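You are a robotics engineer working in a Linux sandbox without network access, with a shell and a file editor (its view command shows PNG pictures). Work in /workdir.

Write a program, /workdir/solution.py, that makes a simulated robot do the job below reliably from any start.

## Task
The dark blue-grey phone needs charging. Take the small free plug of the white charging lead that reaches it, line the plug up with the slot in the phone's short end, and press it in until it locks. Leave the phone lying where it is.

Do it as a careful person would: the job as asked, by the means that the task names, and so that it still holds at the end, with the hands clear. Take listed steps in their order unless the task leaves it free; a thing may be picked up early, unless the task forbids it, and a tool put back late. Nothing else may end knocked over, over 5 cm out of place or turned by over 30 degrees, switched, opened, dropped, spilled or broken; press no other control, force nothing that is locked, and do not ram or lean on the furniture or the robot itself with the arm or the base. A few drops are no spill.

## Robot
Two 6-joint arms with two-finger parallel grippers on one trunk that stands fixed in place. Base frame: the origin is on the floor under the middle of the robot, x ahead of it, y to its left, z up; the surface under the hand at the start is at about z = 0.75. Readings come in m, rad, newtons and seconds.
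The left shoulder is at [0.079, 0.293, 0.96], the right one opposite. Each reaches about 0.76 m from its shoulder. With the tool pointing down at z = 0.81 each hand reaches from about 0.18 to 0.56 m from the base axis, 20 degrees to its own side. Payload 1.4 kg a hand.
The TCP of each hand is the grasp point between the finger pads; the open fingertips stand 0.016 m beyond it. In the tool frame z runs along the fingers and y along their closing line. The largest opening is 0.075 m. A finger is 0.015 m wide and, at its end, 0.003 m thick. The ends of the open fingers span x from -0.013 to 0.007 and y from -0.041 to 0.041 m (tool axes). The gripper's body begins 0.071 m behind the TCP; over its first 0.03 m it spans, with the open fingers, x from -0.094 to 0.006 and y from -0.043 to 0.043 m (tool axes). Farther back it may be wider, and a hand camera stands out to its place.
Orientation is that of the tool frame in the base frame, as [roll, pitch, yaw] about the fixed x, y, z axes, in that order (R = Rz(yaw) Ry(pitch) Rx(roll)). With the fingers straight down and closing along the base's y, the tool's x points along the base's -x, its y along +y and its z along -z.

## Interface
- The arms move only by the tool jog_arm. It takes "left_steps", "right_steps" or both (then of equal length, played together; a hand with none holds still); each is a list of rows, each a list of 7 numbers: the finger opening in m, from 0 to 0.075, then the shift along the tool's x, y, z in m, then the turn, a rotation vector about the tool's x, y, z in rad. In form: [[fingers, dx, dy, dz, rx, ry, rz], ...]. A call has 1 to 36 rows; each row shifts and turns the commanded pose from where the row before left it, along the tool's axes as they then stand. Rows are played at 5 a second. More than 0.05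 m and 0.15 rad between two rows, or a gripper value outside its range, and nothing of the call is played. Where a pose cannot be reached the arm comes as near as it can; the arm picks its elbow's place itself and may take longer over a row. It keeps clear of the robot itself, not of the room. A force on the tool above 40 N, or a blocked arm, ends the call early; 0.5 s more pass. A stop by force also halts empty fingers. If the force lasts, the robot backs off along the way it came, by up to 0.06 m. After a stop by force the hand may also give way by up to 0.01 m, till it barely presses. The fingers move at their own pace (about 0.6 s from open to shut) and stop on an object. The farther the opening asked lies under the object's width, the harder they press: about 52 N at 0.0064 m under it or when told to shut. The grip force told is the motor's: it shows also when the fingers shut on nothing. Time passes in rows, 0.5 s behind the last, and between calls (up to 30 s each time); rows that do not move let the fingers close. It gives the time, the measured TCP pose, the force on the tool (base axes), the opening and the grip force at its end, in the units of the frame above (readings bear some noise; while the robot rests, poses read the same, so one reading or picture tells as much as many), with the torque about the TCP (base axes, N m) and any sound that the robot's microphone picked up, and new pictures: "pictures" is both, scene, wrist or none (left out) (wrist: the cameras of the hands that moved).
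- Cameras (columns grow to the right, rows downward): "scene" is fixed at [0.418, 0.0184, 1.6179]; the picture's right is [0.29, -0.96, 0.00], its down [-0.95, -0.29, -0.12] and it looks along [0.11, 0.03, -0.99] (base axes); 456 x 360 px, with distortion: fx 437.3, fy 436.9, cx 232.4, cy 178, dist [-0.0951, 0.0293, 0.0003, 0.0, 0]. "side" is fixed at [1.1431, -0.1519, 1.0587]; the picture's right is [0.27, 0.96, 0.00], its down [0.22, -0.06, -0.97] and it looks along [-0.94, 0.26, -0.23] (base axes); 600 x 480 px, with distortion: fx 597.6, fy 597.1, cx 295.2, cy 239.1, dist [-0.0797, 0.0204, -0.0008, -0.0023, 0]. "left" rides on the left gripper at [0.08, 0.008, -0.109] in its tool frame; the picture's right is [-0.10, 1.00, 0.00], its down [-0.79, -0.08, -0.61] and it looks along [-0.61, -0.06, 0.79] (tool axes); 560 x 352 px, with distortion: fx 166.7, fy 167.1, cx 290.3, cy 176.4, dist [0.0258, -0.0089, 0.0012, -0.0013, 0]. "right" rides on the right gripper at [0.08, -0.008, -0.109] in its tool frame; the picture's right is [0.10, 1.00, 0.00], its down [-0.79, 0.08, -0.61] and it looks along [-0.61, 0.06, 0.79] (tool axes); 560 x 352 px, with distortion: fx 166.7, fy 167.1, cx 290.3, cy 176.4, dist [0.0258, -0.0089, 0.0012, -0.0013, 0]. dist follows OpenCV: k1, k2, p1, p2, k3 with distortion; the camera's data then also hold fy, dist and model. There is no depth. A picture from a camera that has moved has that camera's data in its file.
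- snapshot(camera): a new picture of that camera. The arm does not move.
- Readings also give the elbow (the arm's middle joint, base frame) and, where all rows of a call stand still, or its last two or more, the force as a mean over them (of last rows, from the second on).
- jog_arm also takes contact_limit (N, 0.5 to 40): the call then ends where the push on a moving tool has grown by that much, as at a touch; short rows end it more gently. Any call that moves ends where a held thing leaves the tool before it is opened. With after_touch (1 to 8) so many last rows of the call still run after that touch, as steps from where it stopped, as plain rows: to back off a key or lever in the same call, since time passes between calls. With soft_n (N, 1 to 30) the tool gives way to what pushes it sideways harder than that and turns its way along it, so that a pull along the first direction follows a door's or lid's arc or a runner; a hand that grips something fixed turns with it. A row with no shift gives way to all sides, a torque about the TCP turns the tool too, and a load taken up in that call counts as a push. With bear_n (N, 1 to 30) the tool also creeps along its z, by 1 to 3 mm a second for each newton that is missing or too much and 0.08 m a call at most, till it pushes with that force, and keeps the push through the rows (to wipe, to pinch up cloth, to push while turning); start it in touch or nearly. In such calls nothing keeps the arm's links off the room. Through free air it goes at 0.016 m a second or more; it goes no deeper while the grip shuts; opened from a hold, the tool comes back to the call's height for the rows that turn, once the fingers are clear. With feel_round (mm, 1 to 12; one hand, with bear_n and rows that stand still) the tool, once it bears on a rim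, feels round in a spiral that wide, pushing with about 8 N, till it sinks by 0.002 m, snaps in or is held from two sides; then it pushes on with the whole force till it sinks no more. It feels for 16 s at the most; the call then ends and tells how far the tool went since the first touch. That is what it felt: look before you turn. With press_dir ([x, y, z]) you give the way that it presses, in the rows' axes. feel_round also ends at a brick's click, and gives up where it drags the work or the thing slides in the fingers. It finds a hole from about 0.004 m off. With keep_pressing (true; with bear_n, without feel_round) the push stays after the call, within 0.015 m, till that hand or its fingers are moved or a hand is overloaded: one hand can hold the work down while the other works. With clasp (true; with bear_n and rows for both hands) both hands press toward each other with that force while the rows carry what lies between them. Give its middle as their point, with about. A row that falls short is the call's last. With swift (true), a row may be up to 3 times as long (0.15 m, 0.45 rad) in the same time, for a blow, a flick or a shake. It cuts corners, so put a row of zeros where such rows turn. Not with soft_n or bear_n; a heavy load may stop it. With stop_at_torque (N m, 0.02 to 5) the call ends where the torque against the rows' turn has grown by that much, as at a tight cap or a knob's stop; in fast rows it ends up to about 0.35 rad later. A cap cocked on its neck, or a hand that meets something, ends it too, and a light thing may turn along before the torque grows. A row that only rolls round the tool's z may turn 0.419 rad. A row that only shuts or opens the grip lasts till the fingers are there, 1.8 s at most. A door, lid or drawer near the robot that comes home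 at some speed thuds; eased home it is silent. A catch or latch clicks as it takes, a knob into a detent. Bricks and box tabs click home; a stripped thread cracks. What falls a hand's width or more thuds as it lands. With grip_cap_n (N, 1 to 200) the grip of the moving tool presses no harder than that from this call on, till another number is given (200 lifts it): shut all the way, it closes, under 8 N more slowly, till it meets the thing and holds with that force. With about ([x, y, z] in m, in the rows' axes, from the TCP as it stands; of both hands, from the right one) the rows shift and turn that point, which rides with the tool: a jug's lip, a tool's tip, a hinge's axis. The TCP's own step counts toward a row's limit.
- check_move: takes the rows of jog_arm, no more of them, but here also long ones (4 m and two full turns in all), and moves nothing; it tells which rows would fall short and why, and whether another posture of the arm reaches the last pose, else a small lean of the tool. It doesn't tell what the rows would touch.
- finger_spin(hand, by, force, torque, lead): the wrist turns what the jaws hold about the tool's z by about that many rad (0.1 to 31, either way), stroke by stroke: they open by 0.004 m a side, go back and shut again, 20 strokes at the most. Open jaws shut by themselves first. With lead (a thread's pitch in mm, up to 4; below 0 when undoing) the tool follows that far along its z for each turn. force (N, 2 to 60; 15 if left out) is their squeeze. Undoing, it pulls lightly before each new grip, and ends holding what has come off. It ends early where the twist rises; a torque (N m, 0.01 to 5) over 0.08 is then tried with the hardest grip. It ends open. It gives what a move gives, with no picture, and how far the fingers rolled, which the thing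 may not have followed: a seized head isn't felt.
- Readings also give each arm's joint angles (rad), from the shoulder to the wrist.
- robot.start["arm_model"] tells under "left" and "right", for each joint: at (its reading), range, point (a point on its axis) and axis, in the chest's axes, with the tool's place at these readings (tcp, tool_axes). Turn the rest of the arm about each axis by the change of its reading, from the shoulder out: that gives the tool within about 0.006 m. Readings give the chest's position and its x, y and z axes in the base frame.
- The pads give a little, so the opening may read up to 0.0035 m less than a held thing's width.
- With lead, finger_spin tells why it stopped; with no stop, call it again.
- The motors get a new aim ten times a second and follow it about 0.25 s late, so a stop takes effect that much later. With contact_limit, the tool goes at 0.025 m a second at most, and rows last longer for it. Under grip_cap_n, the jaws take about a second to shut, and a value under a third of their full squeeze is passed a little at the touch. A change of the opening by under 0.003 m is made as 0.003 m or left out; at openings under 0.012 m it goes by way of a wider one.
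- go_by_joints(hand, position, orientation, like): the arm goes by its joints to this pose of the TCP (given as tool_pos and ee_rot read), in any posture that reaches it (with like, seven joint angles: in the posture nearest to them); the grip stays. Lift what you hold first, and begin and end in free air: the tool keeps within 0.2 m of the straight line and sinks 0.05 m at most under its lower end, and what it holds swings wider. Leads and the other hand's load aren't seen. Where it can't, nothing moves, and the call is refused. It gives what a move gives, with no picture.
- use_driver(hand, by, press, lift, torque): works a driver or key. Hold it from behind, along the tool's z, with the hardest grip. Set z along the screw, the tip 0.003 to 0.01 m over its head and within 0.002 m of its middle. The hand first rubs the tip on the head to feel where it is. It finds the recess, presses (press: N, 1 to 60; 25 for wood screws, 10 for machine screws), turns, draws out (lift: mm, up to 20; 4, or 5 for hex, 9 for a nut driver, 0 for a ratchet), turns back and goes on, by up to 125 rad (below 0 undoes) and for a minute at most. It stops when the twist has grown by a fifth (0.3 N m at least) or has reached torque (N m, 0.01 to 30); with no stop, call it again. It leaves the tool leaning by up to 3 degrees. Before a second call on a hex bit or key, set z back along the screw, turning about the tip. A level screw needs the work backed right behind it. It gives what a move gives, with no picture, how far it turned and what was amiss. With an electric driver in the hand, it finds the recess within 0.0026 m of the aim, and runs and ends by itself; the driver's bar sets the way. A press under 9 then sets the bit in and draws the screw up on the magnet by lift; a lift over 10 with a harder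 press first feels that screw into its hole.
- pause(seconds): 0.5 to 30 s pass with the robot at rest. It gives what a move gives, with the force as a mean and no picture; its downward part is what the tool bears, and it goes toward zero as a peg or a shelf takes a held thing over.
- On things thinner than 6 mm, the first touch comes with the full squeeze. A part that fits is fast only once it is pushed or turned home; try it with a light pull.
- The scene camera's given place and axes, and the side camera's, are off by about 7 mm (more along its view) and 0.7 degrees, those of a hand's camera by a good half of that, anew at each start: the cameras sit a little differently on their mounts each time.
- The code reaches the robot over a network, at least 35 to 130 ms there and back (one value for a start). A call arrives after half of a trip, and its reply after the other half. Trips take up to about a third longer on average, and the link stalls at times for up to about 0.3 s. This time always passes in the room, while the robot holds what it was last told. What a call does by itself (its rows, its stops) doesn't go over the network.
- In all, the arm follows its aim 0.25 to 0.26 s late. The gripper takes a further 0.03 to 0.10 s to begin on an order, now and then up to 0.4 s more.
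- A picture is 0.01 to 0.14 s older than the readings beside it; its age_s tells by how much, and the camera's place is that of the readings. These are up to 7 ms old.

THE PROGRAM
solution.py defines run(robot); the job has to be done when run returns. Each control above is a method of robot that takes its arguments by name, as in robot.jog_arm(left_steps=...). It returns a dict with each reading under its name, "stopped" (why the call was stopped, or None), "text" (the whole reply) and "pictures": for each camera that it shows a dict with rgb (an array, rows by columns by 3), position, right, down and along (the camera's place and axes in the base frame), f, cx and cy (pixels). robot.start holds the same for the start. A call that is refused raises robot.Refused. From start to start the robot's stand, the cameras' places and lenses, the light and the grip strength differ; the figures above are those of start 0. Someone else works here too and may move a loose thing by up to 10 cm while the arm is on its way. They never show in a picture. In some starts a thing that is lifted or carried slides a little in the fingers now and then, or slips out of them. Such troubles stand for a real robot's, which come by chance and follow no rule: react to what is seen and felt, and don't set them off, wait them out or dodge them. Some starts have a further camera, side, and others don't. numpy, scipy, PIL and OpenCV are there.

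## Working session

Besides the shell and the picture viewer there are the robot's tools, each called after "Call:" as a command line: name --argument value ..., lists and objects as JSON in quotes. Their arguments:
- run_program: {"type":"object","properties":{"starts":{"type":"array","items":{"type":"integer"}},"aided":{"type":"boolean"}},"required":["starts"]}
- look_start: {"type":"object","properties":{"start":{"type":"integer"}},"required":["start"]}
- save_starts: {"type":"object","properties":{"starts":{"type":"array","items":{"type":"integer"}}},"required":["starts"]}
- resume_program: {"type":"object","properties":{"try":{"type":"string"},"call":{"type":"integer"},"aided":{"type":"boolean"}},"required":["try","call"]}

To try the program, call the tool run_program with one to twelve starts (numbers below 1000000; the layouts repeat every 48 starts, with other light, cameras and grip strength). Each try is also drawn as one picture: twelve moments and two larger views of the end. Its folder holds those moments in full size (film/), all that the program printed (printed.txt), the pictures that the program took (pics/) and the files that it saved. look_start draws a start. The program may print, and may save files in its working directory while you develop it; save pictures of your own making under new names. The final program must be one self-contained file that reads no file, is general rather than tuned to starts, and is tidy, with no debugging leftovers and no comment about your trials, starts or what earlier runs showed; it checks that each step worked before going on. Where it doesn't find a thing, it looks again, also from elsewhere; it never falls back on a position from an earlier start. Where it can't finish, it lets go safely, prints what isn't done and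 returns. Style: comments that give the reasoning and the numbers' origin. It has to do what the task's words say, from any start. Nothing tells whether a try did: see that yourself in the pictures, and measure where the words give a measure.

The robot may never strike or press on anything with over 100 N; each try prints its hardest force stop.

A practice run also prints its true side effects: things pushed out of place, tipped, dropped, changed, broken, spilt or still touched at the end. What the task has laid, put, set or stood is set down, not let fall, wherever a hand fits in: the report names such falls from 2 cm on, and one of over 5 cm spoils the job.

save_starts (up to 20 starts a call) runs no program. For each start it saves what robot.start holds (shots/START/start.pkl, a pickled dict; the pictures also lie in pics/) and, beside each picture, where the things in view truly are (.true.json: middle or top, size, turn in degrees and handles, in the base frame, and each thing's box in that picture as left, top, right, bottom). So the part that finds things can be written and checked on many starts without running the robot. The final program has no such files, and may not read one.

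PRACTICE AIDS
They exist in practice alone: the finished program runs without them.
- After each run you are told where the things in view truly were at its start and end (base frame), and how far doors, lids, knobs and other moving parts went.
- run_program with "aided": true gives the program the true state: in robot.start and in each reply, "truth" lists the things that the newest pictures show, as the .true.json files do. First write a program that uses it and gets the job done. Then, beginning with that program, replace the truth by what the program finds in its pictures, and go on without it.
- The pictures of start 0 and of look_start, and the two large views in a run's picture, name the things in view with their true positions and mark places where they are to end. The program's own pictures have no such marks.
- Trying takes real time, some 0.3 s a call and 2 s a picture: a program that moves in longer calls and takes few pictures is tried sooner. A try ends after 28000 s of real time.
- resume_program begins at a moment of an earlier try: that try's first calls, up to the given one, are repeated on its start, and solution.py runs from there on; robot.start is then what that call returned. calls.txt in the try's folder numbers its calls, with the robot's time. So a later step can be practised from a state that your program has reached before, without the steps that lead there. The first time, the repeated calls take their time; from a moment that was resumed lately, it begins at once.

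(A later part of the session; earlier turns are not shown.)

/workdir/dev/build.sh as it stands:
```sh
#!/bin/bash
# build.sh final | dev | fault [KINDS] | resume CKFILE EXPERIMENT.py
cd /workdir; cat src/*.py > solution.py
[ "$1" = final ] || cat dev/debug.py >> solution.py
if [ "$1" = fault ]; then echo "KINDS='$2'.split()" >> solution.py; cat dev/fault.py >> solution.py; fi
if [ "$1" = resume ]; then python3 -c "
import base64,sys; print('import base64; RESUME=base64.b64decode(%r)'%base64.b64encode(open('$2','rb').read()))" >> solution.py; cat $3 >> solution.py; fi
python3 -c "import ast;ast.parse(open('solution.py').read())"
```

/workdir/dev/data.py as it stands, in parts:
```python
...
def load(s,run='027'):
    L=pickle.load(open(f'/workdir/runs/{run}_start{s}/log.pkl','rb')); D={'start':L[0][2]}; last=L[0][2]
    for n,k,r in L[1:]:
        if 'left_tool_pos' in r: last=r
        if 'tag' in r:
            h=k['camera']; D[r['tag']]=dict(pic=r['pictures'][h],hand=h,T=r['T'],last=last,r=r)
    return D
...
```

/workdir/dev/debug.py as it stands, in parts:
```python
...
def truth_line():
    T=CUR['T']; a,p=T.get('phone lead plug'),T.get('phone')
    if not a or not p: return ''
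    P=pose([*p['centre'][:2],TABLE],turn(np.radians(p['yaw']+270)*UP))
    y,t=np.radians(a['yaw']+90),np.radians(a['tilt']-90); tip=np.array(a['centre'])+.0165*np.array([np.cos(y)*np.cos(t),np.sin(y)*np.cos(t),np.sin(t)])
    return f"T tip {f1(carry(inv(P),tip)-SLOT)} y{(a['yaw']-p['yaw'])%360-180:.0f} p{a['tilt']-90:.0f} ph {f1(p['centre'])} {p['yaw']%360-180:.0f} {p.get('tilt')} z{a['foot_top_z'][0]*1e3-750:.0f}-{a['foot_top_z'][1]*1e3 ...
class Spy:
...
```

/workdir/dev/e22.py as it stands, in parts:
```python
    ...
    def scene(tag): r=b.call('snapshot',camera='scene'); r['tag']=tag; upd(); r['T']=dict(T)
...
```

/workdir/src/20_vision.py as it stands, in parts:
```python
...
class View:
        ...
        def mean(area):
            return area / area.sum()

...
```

View /workdir/view/a.png

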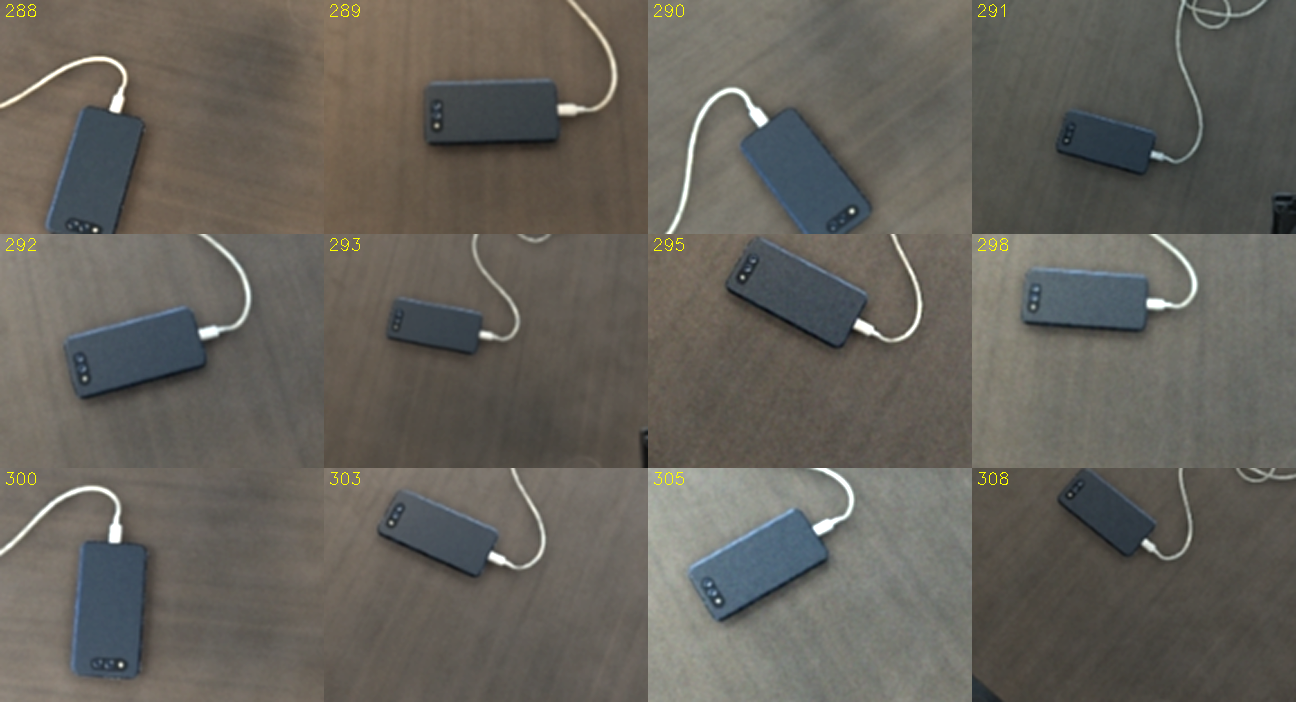

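Call:
run_program --starts '[734561,91827,402113,58204,667790,213458,845902,39971,520386,978015,156743,311229]'

```text
start 734561: the program ran to its end; ended at 151 s after 82 calls; force stops 0; side effects: none; picture: runs/058_start734561/film.png
truly, at the start (base frame, m): phone lead plug middle [0.64, 0.08, 0.753], turned -90.0 degrees; phone middle [0.58, 0.013, 0.754], turned 180.0 degrees; storage box lid middle [0.737, 0.366, 0.827], turned to 182.3 degrees (shut 0.0, open 182.0)
truly, at the end (base frame, m): phone lead plug middle [0.581, -0.067, 0.754], turned 0.0 degrees; phone middle [0.581, 0.016, 0.754], turned -180.0 degrees; ink pad middle [0.584, -0.448, 0.757], turned -94.0 degrees; ink pad lid middle [0.66, -0.453, 0.753], turned to 179.5 degrees (shut 0.0, open 180.0); storage box lid middle [0.737, 0.366, 0.827], turned to 182.3 degrees (shut 0.0, open 182.0)
truly, parts that move: storage box lid turns from 0 (shut) to 182 (open) degrees: 182.3 at the start, 182.3 to 182.3 on the way, 182.3 at the end; ink pad lid turns from 0 (shut) to 180 (open) degrees: 179.5 at the start, 179.5 to 179.5 on the way, 179.5 at the end
Plugged in.

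start 91827: the program ran to its end; ended at 113 s after 65 calls; force stops 0; side effects: none; picture: runs/058_start91827/film.png
truly, at the start (base frame, m): phone lead plug middle [0.54, 0.08, 0.753], turned -90.0 degrees; phone middle [0.48, 0.013, 0.754], turned 180.0 degrees; storage box lid middle [0.637, 0.366, 0.827], turned to 182.3 degrees (shut 0.0, open 182.0)
truly, at the end (base frame, m): phone lead plug middle [0.479, -0.069, 0.754], turned 1.0 degrees; phone middle [0.477, 0.014, 0.754], turned -179.0 degrees; ink pad middle [0.484, -0.448, 0.757], turned -94.0 degrees; storage box lid middle [0.637, 0.366, 0.827], turned to 182.3 degrees (shut 0.0, open 182.0); ink pad lid middle [0.56, -0.453, 0.753], turned to 179.5 degrees (shut 0.0, open 180.0); storage box middle [0.628, 0.511, 0.798], turned -87.0 degrees; rubber stamp middle [0.7, -0.43, 0.789], turned -82.0 degrees
truly, parts that move: storage box lid turns from 0 (shut) to 182 (open) degrees: 182.3 at the start, 182.3 to 182.3 on the way, 182.3 at the end; ink pad lid turns from 0 (shut) to 180 (open) degrees: 179.5 at the start, 179.5 to 179.5 on the way, 179.5 at the end
Plugged in.

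start 402113: the program ran to its end; ended at 168 s after 88 calls; force stops 0; side effects: none; picture: runs/058_start402113/film.png
truly, at the start (base frame, m): phone lead plug middle [0.64, 0.08, 0.753], turned -90.0 degrees; phone middle [0.58, 0.013, 0.754], turned 180.0 degrees; ink pad middle [0.584, -0.448, 0.757], turned -94.0 degrees
truly, at the end (base frame, m): phone lead plug middle [0.583, -0.068, 0.754], turned 0.0 degrees; phone middle [0.58, 0.017, 0.754], turned -178.0 degrees; ink pad middle [0.584, -0.448, 0.757], turned -94.0 degrees; ink pad lid middle [0.66, -0.453, 0.753], turned to 179.5 degrees (shut 0.0, open 180.0); storage box lid middle [0.737, 0.366, 0.827], turned to 182.3 degrees (shut 0.0, open 182.0)
truly, parts that move: ink pad lid turns from 0 (shut) to 180 (open) degrees: 179.5 at the start, 179.5 to 179.5 on the way, 179.5 at the end; storage box lid turns from 0 (shut) to 182 (open) degrees: 182.3 at the start, 182.3 to 182.3 on the way, 182.3 at the end
Plugged in.

start 58204: the program ran to its end; ended at 112 s after 65 calls; force stops 0; side effects: none; picture: runs/058_start58204/film.png
truly, at the start (base frame, m): phone lead plug middle [0.54, 0.08, 0.753], turned -90.0 degrees; phone middle [0.48, 0.013, 0.754], turned 180.0 degrees; ink pad middle [0.484, -0.448, 0.757], turned -94.0 degrees; ink pad lid middle [0.56, -0.453, 0.753], turned to 179.5 degrees (shut 0.0, open 180.0); storage box lid middle [0.637, 0.366, 0.827], turned to 182.3 degrees (shut 0.0, open 182.0)
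truly, at the end (base frame, m): phone lead plug middle [0.478, -0.069, 0.754], turned 0.0 degrees; phone middle [0.477, 0.014, 0.754], turned -179.0 degrees; ink pad middle [0.484, -0.448, 0.757], turned -94.0 degrees; storage box lid middle [0.637, 0.366, 0.827], turned to 182.3 degrees (shut 0.0, open 182.0); ink pad lid middle [0.56, -0.453, 0.753], turned to 179.5 degrees (shut 0.0, open 180.0); storage box middle [0.628, 0.511, 0.798], turned -87.0 degrees; rubber stamp middle [0.7, -0.43, 0.789], turned -82.0 degrees
truly, parts that move: ink pad lid turns from 0 (shut) to 180 (open) degrees: 179.5 at the start, 179.5 to 179.5 on the way, 179.5 at the end; storage box lid turns from 0 (shut) to 182 (open) degrees: 182.3 at the start, 182.3 to 182.3 on the way, 182.3 at the end
Plugged in.

start 667790: the program ran to its end; ended at 113 s after 64 calls; force stops 0; side effects: none; picture: runs/058_start667790/film.png
truly, at the start (base frame, m): phone lead plug middle [0.59, 0.08, 0.753], turned -90.0 degrees; phone middle [0.53, 0.013, 0.754], turned 180.0 degrees; ink pad middle [0.534, -0.448, 0.757], turned -94.0 degrees
truly, at the end (base frame, m): phone lead plug middle [0.531, -0.068, 0.754], turned 3.0 degrees; phone middle [0.526, 0.015, 0.754], turned -177.0 degrees; ink pad middle [0.534, -0.448, 0.757], turned -94.0 degrees; storage box lid middle [0.687, 0.366, 0.827], turned to 182.3 degrees (shut 0.0, open 182.0); ink pad lid middle [0.61, -0.453, 0.753], turned to 179.5 degrees (shut 0.0, open 180.0); storage box middle [0.678, 0.511, 0.798], turned -87.0 degrees
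truly, parts that move: storage box lid turns from 0 (shut) to 182 (open) degrees: 182.3 at the start, 182.3 to 182.3 on the way, 182.3 at the end; ink pad lid turns from 0 (shut) to 180 (open) degrees: 179.5 at the start, 179.5 to 179.5 on the way, 179.5 at the end
Plugged in.

start 213458: the program ran to its end; ended at 153 s after 81 calls; force stops 0; side effects: none; picture: runs/058_start213458/film.png
truly, at the start (base frame, m): phone lead plug middle [0.64, 0.08, 0.753], turned -90.0 degrees; phone middle [0.58, 0.013, 0.754], turned 180.0 degrees
truly, at the end (base frame, m): phone lead plug middle [0.58, -0.071, 0.754], turned 0.0 degrees; phone middle [0.579, 0.012, 0.754], turned -180.0 degrees; ink pad middle [0.584, -0.448, 0.757], turned -94.0 degrees; ink pad lid middle [0.66, -0.453, 0.753], turned to 179.5 degrees (shut 0.0, open 180.0); storage box lid middle [0.737, 0.366, 0.827], turned to 182.3 degrees (shut 0.0, open 182.0)
truly, parts that move: ink pad lid turns from 0 (shut) to 180 (open) degrees: 179.5 at the start, 179.5 to 179.5 on the way, 179.5 at the end; storage box lid turns from 0 (shut) to 182 (open) degrees: 182.3 at the start, 182.3 to 182.3 on the way, 182.3 at the end
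Plugged in.

start 845902: the program ran to its end; ended at 117 s after 65 calls; force stops 0; side effects: none; picture: runs/058_start845902/film.png
truly, at the start (base frame, m): phone lead plug middle [0.59, 0.08, 0.753], turned -90.0 degrees; phone middle [0.53, 0.013, 0.754], turned 180.0 degrees; ink pad middle [0.534, -0.448, 0.757], turned -94.0 degrees; storage box lid middle [0.687, 0.366, 0.827], turned to 182.3 degrees (shut 0.0, open 182.0); ink pad lid middle [0.61, -0.453, 0.753], turned to 179.5 degrees (shut 0.0, open 180.0)
truly, at the end (base frame, m): phone lead plug middle [0.528, -0.068, 0.754], turned 1.0 degrees; phone middle [0.526, 0.015, 0.754], turned -179.0 degrees; ink pad middle [0.534, -0.448, 0.757], turned -94.0 degrees; ink pad lid middle [0.61, -0.453, 0.753], turned to 179.5 degrees (shut 0.0, open 180.0); storage box lid middle [0.687, 0.366, 0.827], turned to 182.3 degrees (shut 0.0, open 182.0); storage box middle [0.678, 0.511, 0.798], turned -87.0 degrees
truly, parts that move: storage box lid turns from 0 (shut) to 182 (open) degrees: 182.3 at the start, 182.3 to 182.3 on the way, 182.3 at the end; ink pad lid turns from 0 (shut) to 180 (open) degrees: 179.5 at the start, 179.5 to 179.5 on the way, 179.5 at the end
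Plugged in.

start 39971: the program ran to its end; ended at 137 s after 83 calls; force stops 0; side effects: none; picture: runs/058_start39971/film.png
truly, at the start (base frame, m): phone lead plug middle [0.59, 0.08, 0.753], turned -90.0 degrees; phone middle [0.53, 0.013, 0.754], turned 180.0 degrees; ink pad middle [0.534, -0.448, 0.757], turned -94.0 degrees; ink pad lid middle [0.61, -0.453, 0.753], turned to 179.5 degrees (shut 0.0, open 180.0)
truly, at the end (base frame, m): phone lead plug middle [0.528, -0.069, 0.754], turned 1.0 degrees; phone middle [0.527, 0.014, 0.754], turned -179.0 degrees; ink pad middle [0.534, -0.448, 0.757], turned -94.0 degrees; ink pad lid middle [0.61, -0.453, 0.753], turned to 179.5 degrees (shut 0.0, open 180.0); storage box lid middle [0.687, 0.366, 0.827], turned to 182.3 degrees (shut 0.0, open 182.0); storage box middle [0.678, 0.511, 0.798], turned -87.0 degrees
truly, parts that move: ink pad lid turns from 0 (shut) to 180 (open) degrees: 179.5 at the start, 179.5 to 179.5 on the way, 179.5 at the end; storage box lid turns from 0 (shut) to 182 (open) degrees: 182.3 at the start, 182.3 to 182.3 on the way, 182.3 at the end
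Plugged in.

start 520386: the program ran to its end; ended at 184 s after 109 calls; force stops 0; side effects: none; picture: runs/058_start520386/film.png
truly, at the start (base frame, m): phone lead plug middle [0.54, 0.08, 0.753], turned -90.0 degrees; phone middle [0.48, 0.013, 0.754], turned 180.0 degrees; storage box lid middle [0.637, 0.366, 0.827], turned to 182.3 degrees (shut 0.0, open 182.0); ink pad middle [0.484, -0.448, 0.757], turned -94.0 degrees
truly, at the end (base frame, m): phone lead plug middle [0.48, -0.069, 0.754], turned 1.0 degrees; phone middle [0.478, 0.014, 0.754], turned -179.0 degrees; ink pad middle [0.484, -0.448, 0.757], turned -94.0 degrees; storage box lid middle [0.637, 0.366, 0.827], turned to 182.3 degrees (shut 0.0, open 182.0); ink pad lid middle [0.56, -0.453, 0.753], turned to 179.5 degrees (shut 0.0, open 180.0); storage box middle [0.628, 0.511, 0.798], turned -87.0 degrees; rubber stamp middle [0.7, -0.43, 0.789], turned -82.0 degrees
truly, parts that move: storage box lid turns from 0 (shut) to 182 (open) degrees: 182.3 at the start, 182.3 to 182.3 on the way, 182.3 at the end; ink pad lid turns from 0 (shut) to 180 (open) degrees: 179.5 at the start, 179.5 to 179.5 on the way, 179.5 at the end
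Setback: the plug slid past the slot
Plugged in.

start 978015: the program ran to its end; ended at 205 s after 121 calls; force stops 0; side effects: none; picture: runs/058_start978015/film.png
truly, at the start (base frame, m): phone lead plug middle [0.64, 0.13, 0.753], turned -90.0 degrees; phone middle [0.58, 0.063, 0.754], turned 180.0 degrees; ink pad middle [0.584, -0.398, 0.757], turned -94.0 degrees
truly, at the end (base frame, m): phone lead plug middle [0.582, -0.017, 0.754], turned 0.0 degrees; phone middle [0.581, 0.066, 0.754], turned -180.0 degrees; ink pad middle [0.584, -0.398, 0.757], turned -94.0 degrees; ink pad lid middle [0.66, -0.403, 0.753], turned to 179.5 degrees (shut 0.0, open 180.0); storage box lid middle [0.737, 0.416, 0.827], turned to 182.3 degrees (shut 0.0, open 182.0)
truly, parts that move: ink pad lid turns from 0 (shut) to 180 (open) degrees: 179.5 at the start, 179.5 to 179.5 on the way, 179.5 at the end; storage box lid turns from 0 (shut) to 182 (open) degrees: 182.3 at the start, 182.3 to 182.3 on the way, 182.3 at the end
Plugged in.

start 156743: the program ran to its end; ended at 109 s after 60 calls; force stops 0; side effects: none; picture: runs/058_start156743/film.png
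truly, at the start (base frame, m): phone lead plug middle [0.54, 0.08, 0.753], turned -90.0 degrees; phone middle [0.48, 0.013, 0.754], turned 180.0 degrees; storage box lid middle [0.637, 0.366, 0.827], turned to 182.3 degrees (shut 0.0, open 182.0); ink pad middle [0.484, -0.448, 0.757], turned -94.0 degrees
truly, at the end (base frame, m): phone lead plug middle [0.48, -0.068, 0.754], turned 1.0 degrees; phone middle [0.478, 0.015, 0.754], turned -179.0 degrees; ink pad middle [0.484, -0.448, 0.757], turned -94.0 degrees; storage box lid middle [0.637, 0.366, 0.827], turned to 182.3 degrees (shut 0.0, open 182.0); ink pad lid middle [0.56, -0.453, 0.753], turned to 179.5 degrees (shut 0.0, open 180.0); storage box middle [0.628, 0.511, 0.798], turned -87.0 degrees; rubber stamp middle [0.7, -0.43, 0.789], turned -82.0 degrees
truly, parts that move: storage box lid turns from 0 (shut) to 182 (open) degrees: 182.3 at the start, 182.3 to 182.3 on the way, 182.3 at the end; ink pad lid turns from 0 (shut) to 180 (open) degrees: 179.5 at the start, 179.5 to 179.5 on the way, 179.5 at the end
Plugged in.

start 311229: the program ran to its end; ended at 117 s after 61 calls; force stops 0; side effects: none; picture: runs/058_start311229/film.png
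truly, at the start (base frame, m): phone lead plug middle [0.59, 0.08, 0.753], turned -90.0 degrees; phone middle [0.53, 0.013, 0.754], turned 180.0 degrees; ink pad middle [0.534, -0.448, 0.757], turned -94.0 degrees; storage box lid middle [0.687, 0.366, 0.827], turned to 182.3 degrees (shut 0.0, open 182.0); ink pad lid middle [0.61, -0.453, 0.753], turned to 179.5 degrees (shut 0.0, open 180.0)
truly, at the end (base frame, m): phone lead plug middle [0.529, -0.069, 0.754], turned 0.0 degrees; phone middle [0.528, 0.015, 0.754], turned -180.0 degrees; ink pad middle [0.534, -0.448, 0.757], turned -94.0 degrees; ink pad lid middle [0.61, -0.453, 0.753], turned to 179.5 degrees (shut 0.0, open 180.0); storage box lid middle [0.687, 0.366, 0.827], turned to 182.3 degrees (shut 0.0, open 182.0); storage box middle [0.678, 0.511, 0.798], turned -87.0 degrees
truly, parts that move: storage box lid turns from 0 (shut) to 182 (open) degrees: 182.3 at the start, 182.3 to 182.3 on the way, 182.3 at the end; ink pad lid turns from 0 (shut) to 180 (open) degrees: 179.5 at the start, 179.5 to 179.5 on the way, 179.5 at the end
Plugged in.
```

```bash
cd /workdir; tail -32 runs/058_start402113/calls.txt | cut -c1-150 | tr '\n' ';'; python3 - <<'E'
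import cv2,glob,numpy as np
ims=[]
for s in('402113','734561','213458'):
    f=sorted(glob.glob(f'runs/058_start{s}/pics/*scene.png'))[-1]; im=cv2.imread(f)
    import json; j=json.load(open(f[:-4]+'.json')); j=j.get('camera',j)
    p=np.array([0.581,-0.062,0.755])-j['position']; z=p@j['along']; u,v=j['f']*(p@j['right'])/z+j['cx'],j['f']*(p@j['down'])/z+j['cy']
    c=cv2.resize(cv2.getRectSubPix(im,(44,44),(u,v)),None,fx=8,fy=8,interpolation=cv2.INTER_CUBIC); cv2.putText(c,s,(4,16),0,.55,(0,255,255),1); ims.append(c)
cv2.imwrite('view/a.png',np.hstack(ims))
E
```

```text
57 95.3 s jog_arm;58 96.1 s jog_arm;59 97.6 s jog_arm;60 101.3 s jog_arm;61 105.0 s jog_arm;62 107.2 s jog_arm;63 109.3 s jog_arm;64 111.5 s jog_arm;65 113.7 s jog_arm;66 115.9 s jog_arm;67 118.1 s jog_arm;68 120.3 s jog_arm;69 121.6 s jog_arm;70 126.0 s jog_arm;71 130.5 s jog_arm;72 135.0 s jog_arm;73 139.4 s jog_arm;74 143.9 s jog_arm;75 146.7 s jog_arm;76 147.4 s jog_arm;77 149.0 s jog_arm;78 150.4 s jog_arm;79 152.2 s jog_arm;80 153.6 s jog_arm;81 154.9 s jog_arm;82 156.3 s jog_arm;83 157.7 s jog_arm;84 159.7 s jog_arm;85 161.9 s jog_arm;86 165.1 s jog_arm;87 165.1 s snapshot;88 167.5 s jog_arm;
```

View /workdir/view/a.png

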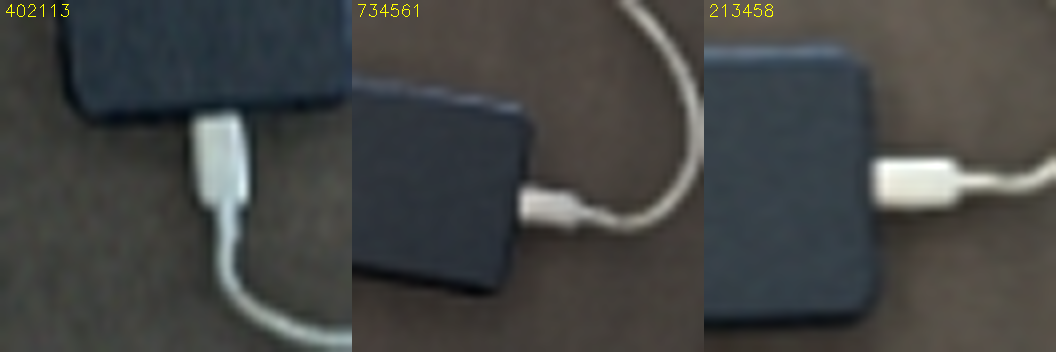

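```bash
cd /workdir; dev/build.sh dev; cat >> solution.py <<'E'
def run(robot):
    s=Spy(robot); print('heard',robot.start.get('heard'),truth_line(),robot.start['right_wrist_force'])
E
```

```text
(no output)
```

Call:
resume_program --try "058_start402113" --call 74 --aided true

```text
start 402113: the program ran to its end; ended at 144 s after 0 calls; force stops 0; side effects: phone is still touched; phone lead plug is still touched; picture: runs/059_start402113/film.png
truly, at the start (base frame, m): phone lead plug middle [0.64, 0.08, 0.753], turned -90.0 degrees; phone middle [0.58, 0.013, 0.754], turned 180.0 degrees; ink pad middle [0.584, -0.448, 0.757], turned -94.0 degrees
truly, at the end (base frame, m): phone lead plug middle [0.581, -0.067, 0.754], turned 0.0 degrees; phone middle [0.58, 0.018, 0.755], turned -179.0 degrees; phone lead middle [0.876, -0.165, 0.755]; storage box lid middle [0.737, 0.366, 0.827], turned to 182.3 degrees (shut 0.0, open 182.0); ink pad middle [0.584, -0.448, 0.757], turned -94.0 degrees; ink pad lid middle [0.66, -0.453, 0.753], turned to 179.5 degrees (shut 0.0, open 180.0); rubber stamp middle [0.8, -0.43, 0.789], turned -82.0 degrees
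truly, parts that move: ink pad lid turns from 0 (shut) to 180 (open) degrees: 179.5 at the start, 179.5 to 179.5 on the way, 179.5 at the end; storage box lid turns from 0 (shut) to 182 (open) degrees: 182.3 at the start, 182.3 to 182.3 on the way, 182.3 at the end
heard snap T tip [4.5 0.2 0.1] y-1 p1 ph [580.0 18.0 755.0] 1 90 z1-8/9 [-5.5, -14.3, -0.6]
```

Call:
resume_program --try "058_start402113" --call 75 --aided true

```text
start 402113: the program ran to its end; ended at 147 s after 0 calls; force stops 0; side effects: phone is still touched; phone lead plug is still touched; picture: runs/060_start402113/film.png
truly, at the start (base frame, m): phone lead plug middle [0.64, 0.08, 0.753], turned -90.0 degrees; phone middle [0.58, 0.013, 0.754], turned 180.0 degrees; ink pad middle [0.584, -0.448, 0.757], turned -94.0 degrees
truly, at the end (base frame, m): phone lead plug middle [0.581, -0.066, 0.754], turned 0.0 degrees; phone middle [0.58, 0.018, 0.754], turned -180.0 degrees; phone lead middle [0.876, -0.165, 0.755]; storage box lid middle [0.737, 0.366, 0.827], turned to 182.3 degrees (shut 0.0, open 182.0); ink pad middle [0.584, -0.448, 0.757], turned -94.0 degrees; ink pad lid middle [0.66, -0.453, 0.753], turned to 179.5 degrees (shut 0.0, open 180.0)
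truly, parts that move: storage box lid turns from 0 (shut) to 182 (open) degrees: 182.3 at the start, 182.3 to 182.3 on the way, 182.3 at the end; ink pad lid turns from 0 (shut) to 180 (open) degrees: 179.5 at the start, 179.5 to 179.5 on the way, 179.5 at the end
heard None T tip [5.5 -1.0 -0.5] y0 p-1 ph [580.0 18.0 754.0] 0 90 z1-8/9 [-5.8, -3.7, 1.2]
```

Call:
resume_program --try "058_start402113" --call 78 --aided true

```text
start 402113: the program ran to its end; ended at 150 s after 0 calls; force stops 0; side effects: phone is still touched; picture: runs/061_start402113/film.png
truly, at the start (base frame, m): phone lead plug middle [0.64, 0.08, 0.753], turned -90.0 degrees; phone middle [0.58, 0.013, 0.754], turned 180.0 degrees; ink pad middle [0.584, -0.448, 0.757], turned -94.0 degrees
truly, at the end (base frame, m): phone lead plug middle [0.581, -0.066, 0.754], turned -1.0 degrees; phone middle [0.58, 0.018, 0.754], turned -180.0 degrees; phone lead middle [0.876, -0.165, 0.755]; storage box lid middle [0.737, 0.366, 0.827], turned to 182.3 degrees (shut 0.0, open 182.0); ink pad middle [0.584, -0.448, 0.757], turned -94.0 degrees; ink pad lid middle [0.66, -0.453, 0.753], turned to 179.5 degrees (shut 0.0, open 180.0)
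truly, parts that move: storage box lid turns from 0 (shut) to 182 (open) degrees: 182.3 at the start, 182.3 to 182.3 on the way, 182.3 at the end; ink pad lid turns from 0 (shut) to 180 (open) degrees: 179.5 at the start, 179.5 to 179.5 on the way, 179.5 at the end
heard None T tip [5.5 -1.3 -0.5] y-1 p-1 ph [580.0 18.0 754.0] 0 90 z1-8/9 [2.3, 0.0, -1.7]
```

```bash
cd /workdir; cp dev/final_b.py solution.py
```

```text
(no output)
```

```bash
cd /workdir; cat > dev/j6.py <<'E'
import glob,re,sys,collections,numpy as np
rows=[]
for d in sorted(x for p in sys.argv[1:] for x in glob.glob(f'runs/{p}_*')):
    seq=[]; home=False; after=[]; snap=None
    for l in open(d+'/trace.txt'):
        if l.startswith('press_home'): home=True; seq=[]; after=[]
        if l.startswith('let_go'): home=False
        m=re.search(r'T tip \[(\S+) ',l)
        if m and home: seq.append(m[1]+('*' if 'snap' in l else ''))
        elif m and seq: after.append(float(m[1]))
    if after: rows.append((round(np.mean(after),1),d[5:],' '.join(seq)))
print(len(rows),np.percentile([r[0] for r in rows],[0,10,50,90,100]))
for r in sorted(rows)[:8]: print(*r)
E
python3 dev/j6.py 044 045 046 047 048 049 050 051 053; dev/build.sh dev
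```

```text
57 [5.7 6.  6.4 6.5 6.8]
5.7 046_start68 2.3 2.3 4.2 4.3 6.3* 6.4
5.8 049_start98 2.4 3.3 6.4* 6.5
5.9 047_start2029 2.5 3.5 6.5* 6.5
5.9 047_start3031 2.5 2.5 3.5 6.5* 6.5
5.9 048_start105 1.5 3.5 3.5 6.5* 5.5
6.0 045_start25 2.5 3.5 3.5 6.5*
6.0 046_start27 2.5 2.5 3.5 6.5* 6.5
6.0 046_start30 1.5 2.5 6.5* 6.5
```

Call:
run_program --starts '[402113]' --aided true

```text
start 402113: the program ran to its end; ended at 154 s after 84 calls; force stops 0; side effects: none; picture: runs/062_start402113/film.png
truly, at the start (base frame, m): phone lead plug middle [0.64, 0.08, 0.753], turned -90.0 degrees; phone middle [0.58, 0.013, 0.754], turned 180.0 degrees; ink pad middle [0.584, -0.448, 0.757], turned -94.0 degrees
truly, at the end (base frame, m): phone lead plug middle [0.581, -0.068, 0.754], turned 1.0 degrees; phone middle [0.58, 0.015, 0.754], turned -179.0 degrees; ink pad middle [0.584, -0.448, 0.757], turned -94.0 degrees; ink pad lid middle [0.66, -0.453, 0.753], turned to 179.5 degrees (shut 0.0, open 180.0); storage box lid middle [0.737, 0.366, 0.827], turned to 182.3 degrees (shut 0.0, open 182.0)
truly, parts that move: ink pad lid turns from 0 (shut) to 180 (open) degrees: 179.5 at the start, 179.5 to 179.5 on the way, 179.5 at the end; storage box lid turns from 0 (shut) to 182 (open) degrees: 182.3 at the start, 182.3 to 182.3 on the way, 182.3 at the end
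Plugged in.
```

```bash
cd /workdir; cp dev/final_b.py solution.py; sed -n '/^press_home/,/^let_go_of_phone/p' runs/062_start402113/trace.txt | sed -E 's/ l[0-9]+ \[[^]]*\] l[0-9.]+ r[-0-9.]+ h[-0-9.]+ lead \[[^]]*\] d[0-9]+ q3 [0-9.]+ F\[[^]]*\] w7[0-9.]+//; s/lead \[[^]]*\] //' | grep -v '^press (' | cut -c1-200; grep -n "fit plug" runs/062_start402113/trace.txt | cut -c1-60; ls runs/062_start402113/ck*
```

```text
press_home
   68 t118 r3 [-76.0 3.1 4.2] l44.9 r-0.8 h0.2 d79 q3 1.06 F[-2.8 -12.3 0.8] w10.7 tip [15.5 3.2 4.4] T tip [2.5 0.7 -0.5] y-1 p-1 ph [579.0 14.0 754.0] 0 90 z1-8/9
   69 t123 r19 [-74.3 3.2 4.6] l46.1 r-0.6 h0.0 d81 q3 1.08 F[-5.2 -13.5 0.1] w10.7 tip [17.0 3.3 5.1] T tip [3.5 -0.3 0.1] y-1 p1 ph [579.0 15.0 754.0] 0 90 z1-7/9
   70 t127 r19 [-73.2 3.0 4.4] l45.5 r-0.6 h0.2 d82 q3 1.06 F[-1.8 -10.5 -1.9] w10.7 tip [18.2 3.1 4.8] T tip [3.5 -0.3 -0.2] y-1 p0 ph [579.0 16.0 754.0] 0 90 z1-7/9
   71 t132 r19 [-69.0 1.7 4.9] l46.6 r-0.4 h0.5 d79 q3 1.04 F[12.8 -10.8 -1.3] w10.7 tip [22.3 1.9 5.6] T tip [6.5 -0.3 0.1] y-1 p1 ph [579.0 17.0 754.0] 0 90 z1-7/9 heard: snap
   72 t134 r11 [-75.4 1.0 2.6] l45.0 r0.1 h-0.3 d7 q3 1.02 F[-7.0 -2.5 0.2] w10.7 tip [16.0 0.9 2.8] T tip [6.5 -0.3 -0.2] y-1 p0 ph [579.0 17.0 754.0] 0 90 z1-7/9
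let_go_of_plug
   73 t135 r1 [-76.5 1.0 2.4] l45.0 r0.2 h-0.4 d1 q3 1.02 F[-6.3 -2.0 0.2] w10.7 tip [15.0 0.8 2.6] T tip [6.5 -0.3 -0.2] y-1 p0 ph [579.0 17.0 754.0] 0 90 z1-7/9
   74 t137 r4 [-75.5 -4.0 3.1] l45.3 r-0.9 h-0.4 d5 q3 1.02 F[4.6 -0.2 0.1] w35.7 tip [15.9 -4.1 3.4] T tip [6.5 0.0 -0.2] y0 p0 ph [579.0 17.0 754.0] 0 90 z1-7/9
raise_hand
   75 t138 r4 [-75.8 -0.5 46.4] l45.0 r-0.1 h-0.4 d12 q3 0.97 F[0.9 0.4 -2.5] w35.7 T tip [6.5 0.0 -0.2] y0 p0 ph [579.0 17.0 754.0] 0 90 z1-7/9
let_go_of_phone
9:      fit plug_outline 0.92 0.92 depth -inf L[0.0 0.0 0.0]
16:      fit plug_outline 0.92 0.92 depth -inf L[-0.3 0.4 -4
21:      fit plug_outline 0.87 0.87 depth -inf L[-0.9 0.6 -4
50:      fit plug_outline 0.87 0.87 depth -inf L[-1.3 0.4 -2
57:      fit plug_outline 0.88 0.87 depth -inf L[-8.0 0.6 -3
62:      fit plug_outline 0.88 0.88 depth -inf L[-8.3 0.5 -3
166:      fit plug_body_outline 0.96 0.95 depth 7.2 L[-8.7 4
runs/062_start402113/ck_008_grip_plug.pkl
runs/062_start402113/ck_012_carry_plug.pkl
runs/062_start402113/ck_027_grip_plug.pkl
runs/062_start402113/ck_031_carry_plug.pkl
runs/062_start402113/ck_033_hold_phone.pkl
runs/062_start402113/ck_044_feel_into_slot.pkl
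runs/062_start402113/ck_067_press_home.pkl
```

```bash
cd /workdir; dev/build.sh dev; cat >> solution.py <<'E'
def run(robot):
    s=Spy(robot); r=robot.start; print('hand',r['right_tool_pos'],r['right_ee_rot'],r['right_width'],CUR['T']['phone lead plug']['centre'])
    robot.snapshot(camera='right'); robot.snapshot(camera='side')
E
python3 - <<'E'
import pickle
L=pickle.load(open('runs/062_start402113/log.pkl','rb'))
for i in (69,70): r=L[i][2]; print(r['right_tool_pos'],r['right_ee_rot'],r['right_width'],r['T']['phone lead plug']['centre'])
E
```

```text
[0.5751, -0.0605, 0.7809] [-3.033, 0.834, -1.534] 0.0107 [0.579, -0.07, 0.754]
[0.5763, -0.0566, 0.7813] [-3.039, 0.853, -1.532] 0.0107 [0.579, -0.066, 0.754]
```

Call:
resume_program --try "058_start402113" --call 74 --aided true

```text
start 402113: the program ran to its end; ended at 144 s after 2 calls; force stops 0; side effects: phone is still touched; phone lead plug is still touched; picture: runs/063_start402113/film.png
truly, at the start (base frame, m): phone lead plug middle [0.64, 0.08, 0.753], turned -90.0 degrees; phone middle [0.58, 0.013, 0.754], turned 180.0 degrees; ink pad middle [0.584, -0.448, 0.757], turned -94.0 degrees
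truly, at the end (base frame, m): phone lead plug middle [0.581, -0.067, 0.754], turned 0.0 degrees; phone middle [0.58, 0.018, 0.755], turned -179.0 degrees; phone lead middle [0.876, -0.165, 0.755]; storage box lid middle [0.737, 0.366, 0.827], turned to 182.3 degrees (shut 0.0, open 182.0); ink pad middle [0.584, -0.448, 0.757], turned -94.0 degrees; ink pad lid middle [0.66, -0.453, 0.753], turned to 179.5 degrees (shut 0.0, open 180.0)
truly, parts that move: storage box lid turns from 0 (shut) to 182 (open) degrees: 182.3 at the start, 182.3 to 182.3 on the way, 182.3 at the end; ink pad lid turns from 0 (shut) to 180 (open) degrees: 179.5 at the start, 179.5 to 179.5 on the way, 179.5 at the end
hand [0.5786, -0.055, 0.7805] [-3.047, 0.866, -1.518] 0.0107 [0.581, -0.067, 0.754]
```

```bash
cd /workdir; cp dev/final_b.py solution.py; python3 - <<'E'
import cv2,glob,numpy as np,json
ims=[]
for cam,size in(('right',(90,70)),('side',(90,70))):
    f=sorted(glob.glob(f'runs/063_start402113/pics/*{cam}.png'))[-1]; im=cv2.imread(f); j=json.load(open(f[:-4]+'.json')); j=j.get('camera',j)
    p=np.array([0.581,-0.06,0.755])-j['position']; z=p@j['along']; u,v=j['f']*(p@j['right'])/z+j['cx'],j['f']*(p@j['down'])/z+j['cy']
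    ims.append(cv2.convertScaleAbs(cv2.resize(cv2.getRectSubPix(im,size,(u,v)),None,fx=6,fy=6,interpolation=cv2.INTER_CUBIC),alpha=1.8))
cv2.imwrite('view/a.png',np.hstack(ims))
E
```

```text
(no output)
```

View /workdir/view/a.png

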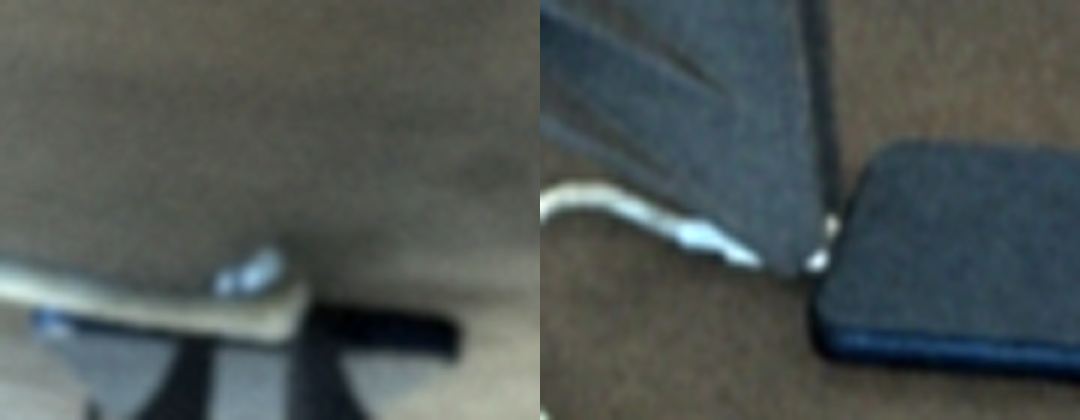

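```bash
cd /workdir; cmp solution.py dev/final_b.py && echo same; wc -l solution.py src/*.py
```

```text
same
  1192 solution.py
    77 src/10_head.py
   282 src/20_vision.py
   161 src/30_world.py
   263 src/40_arm.py
   409 src/50_job.py
  2384 total
```

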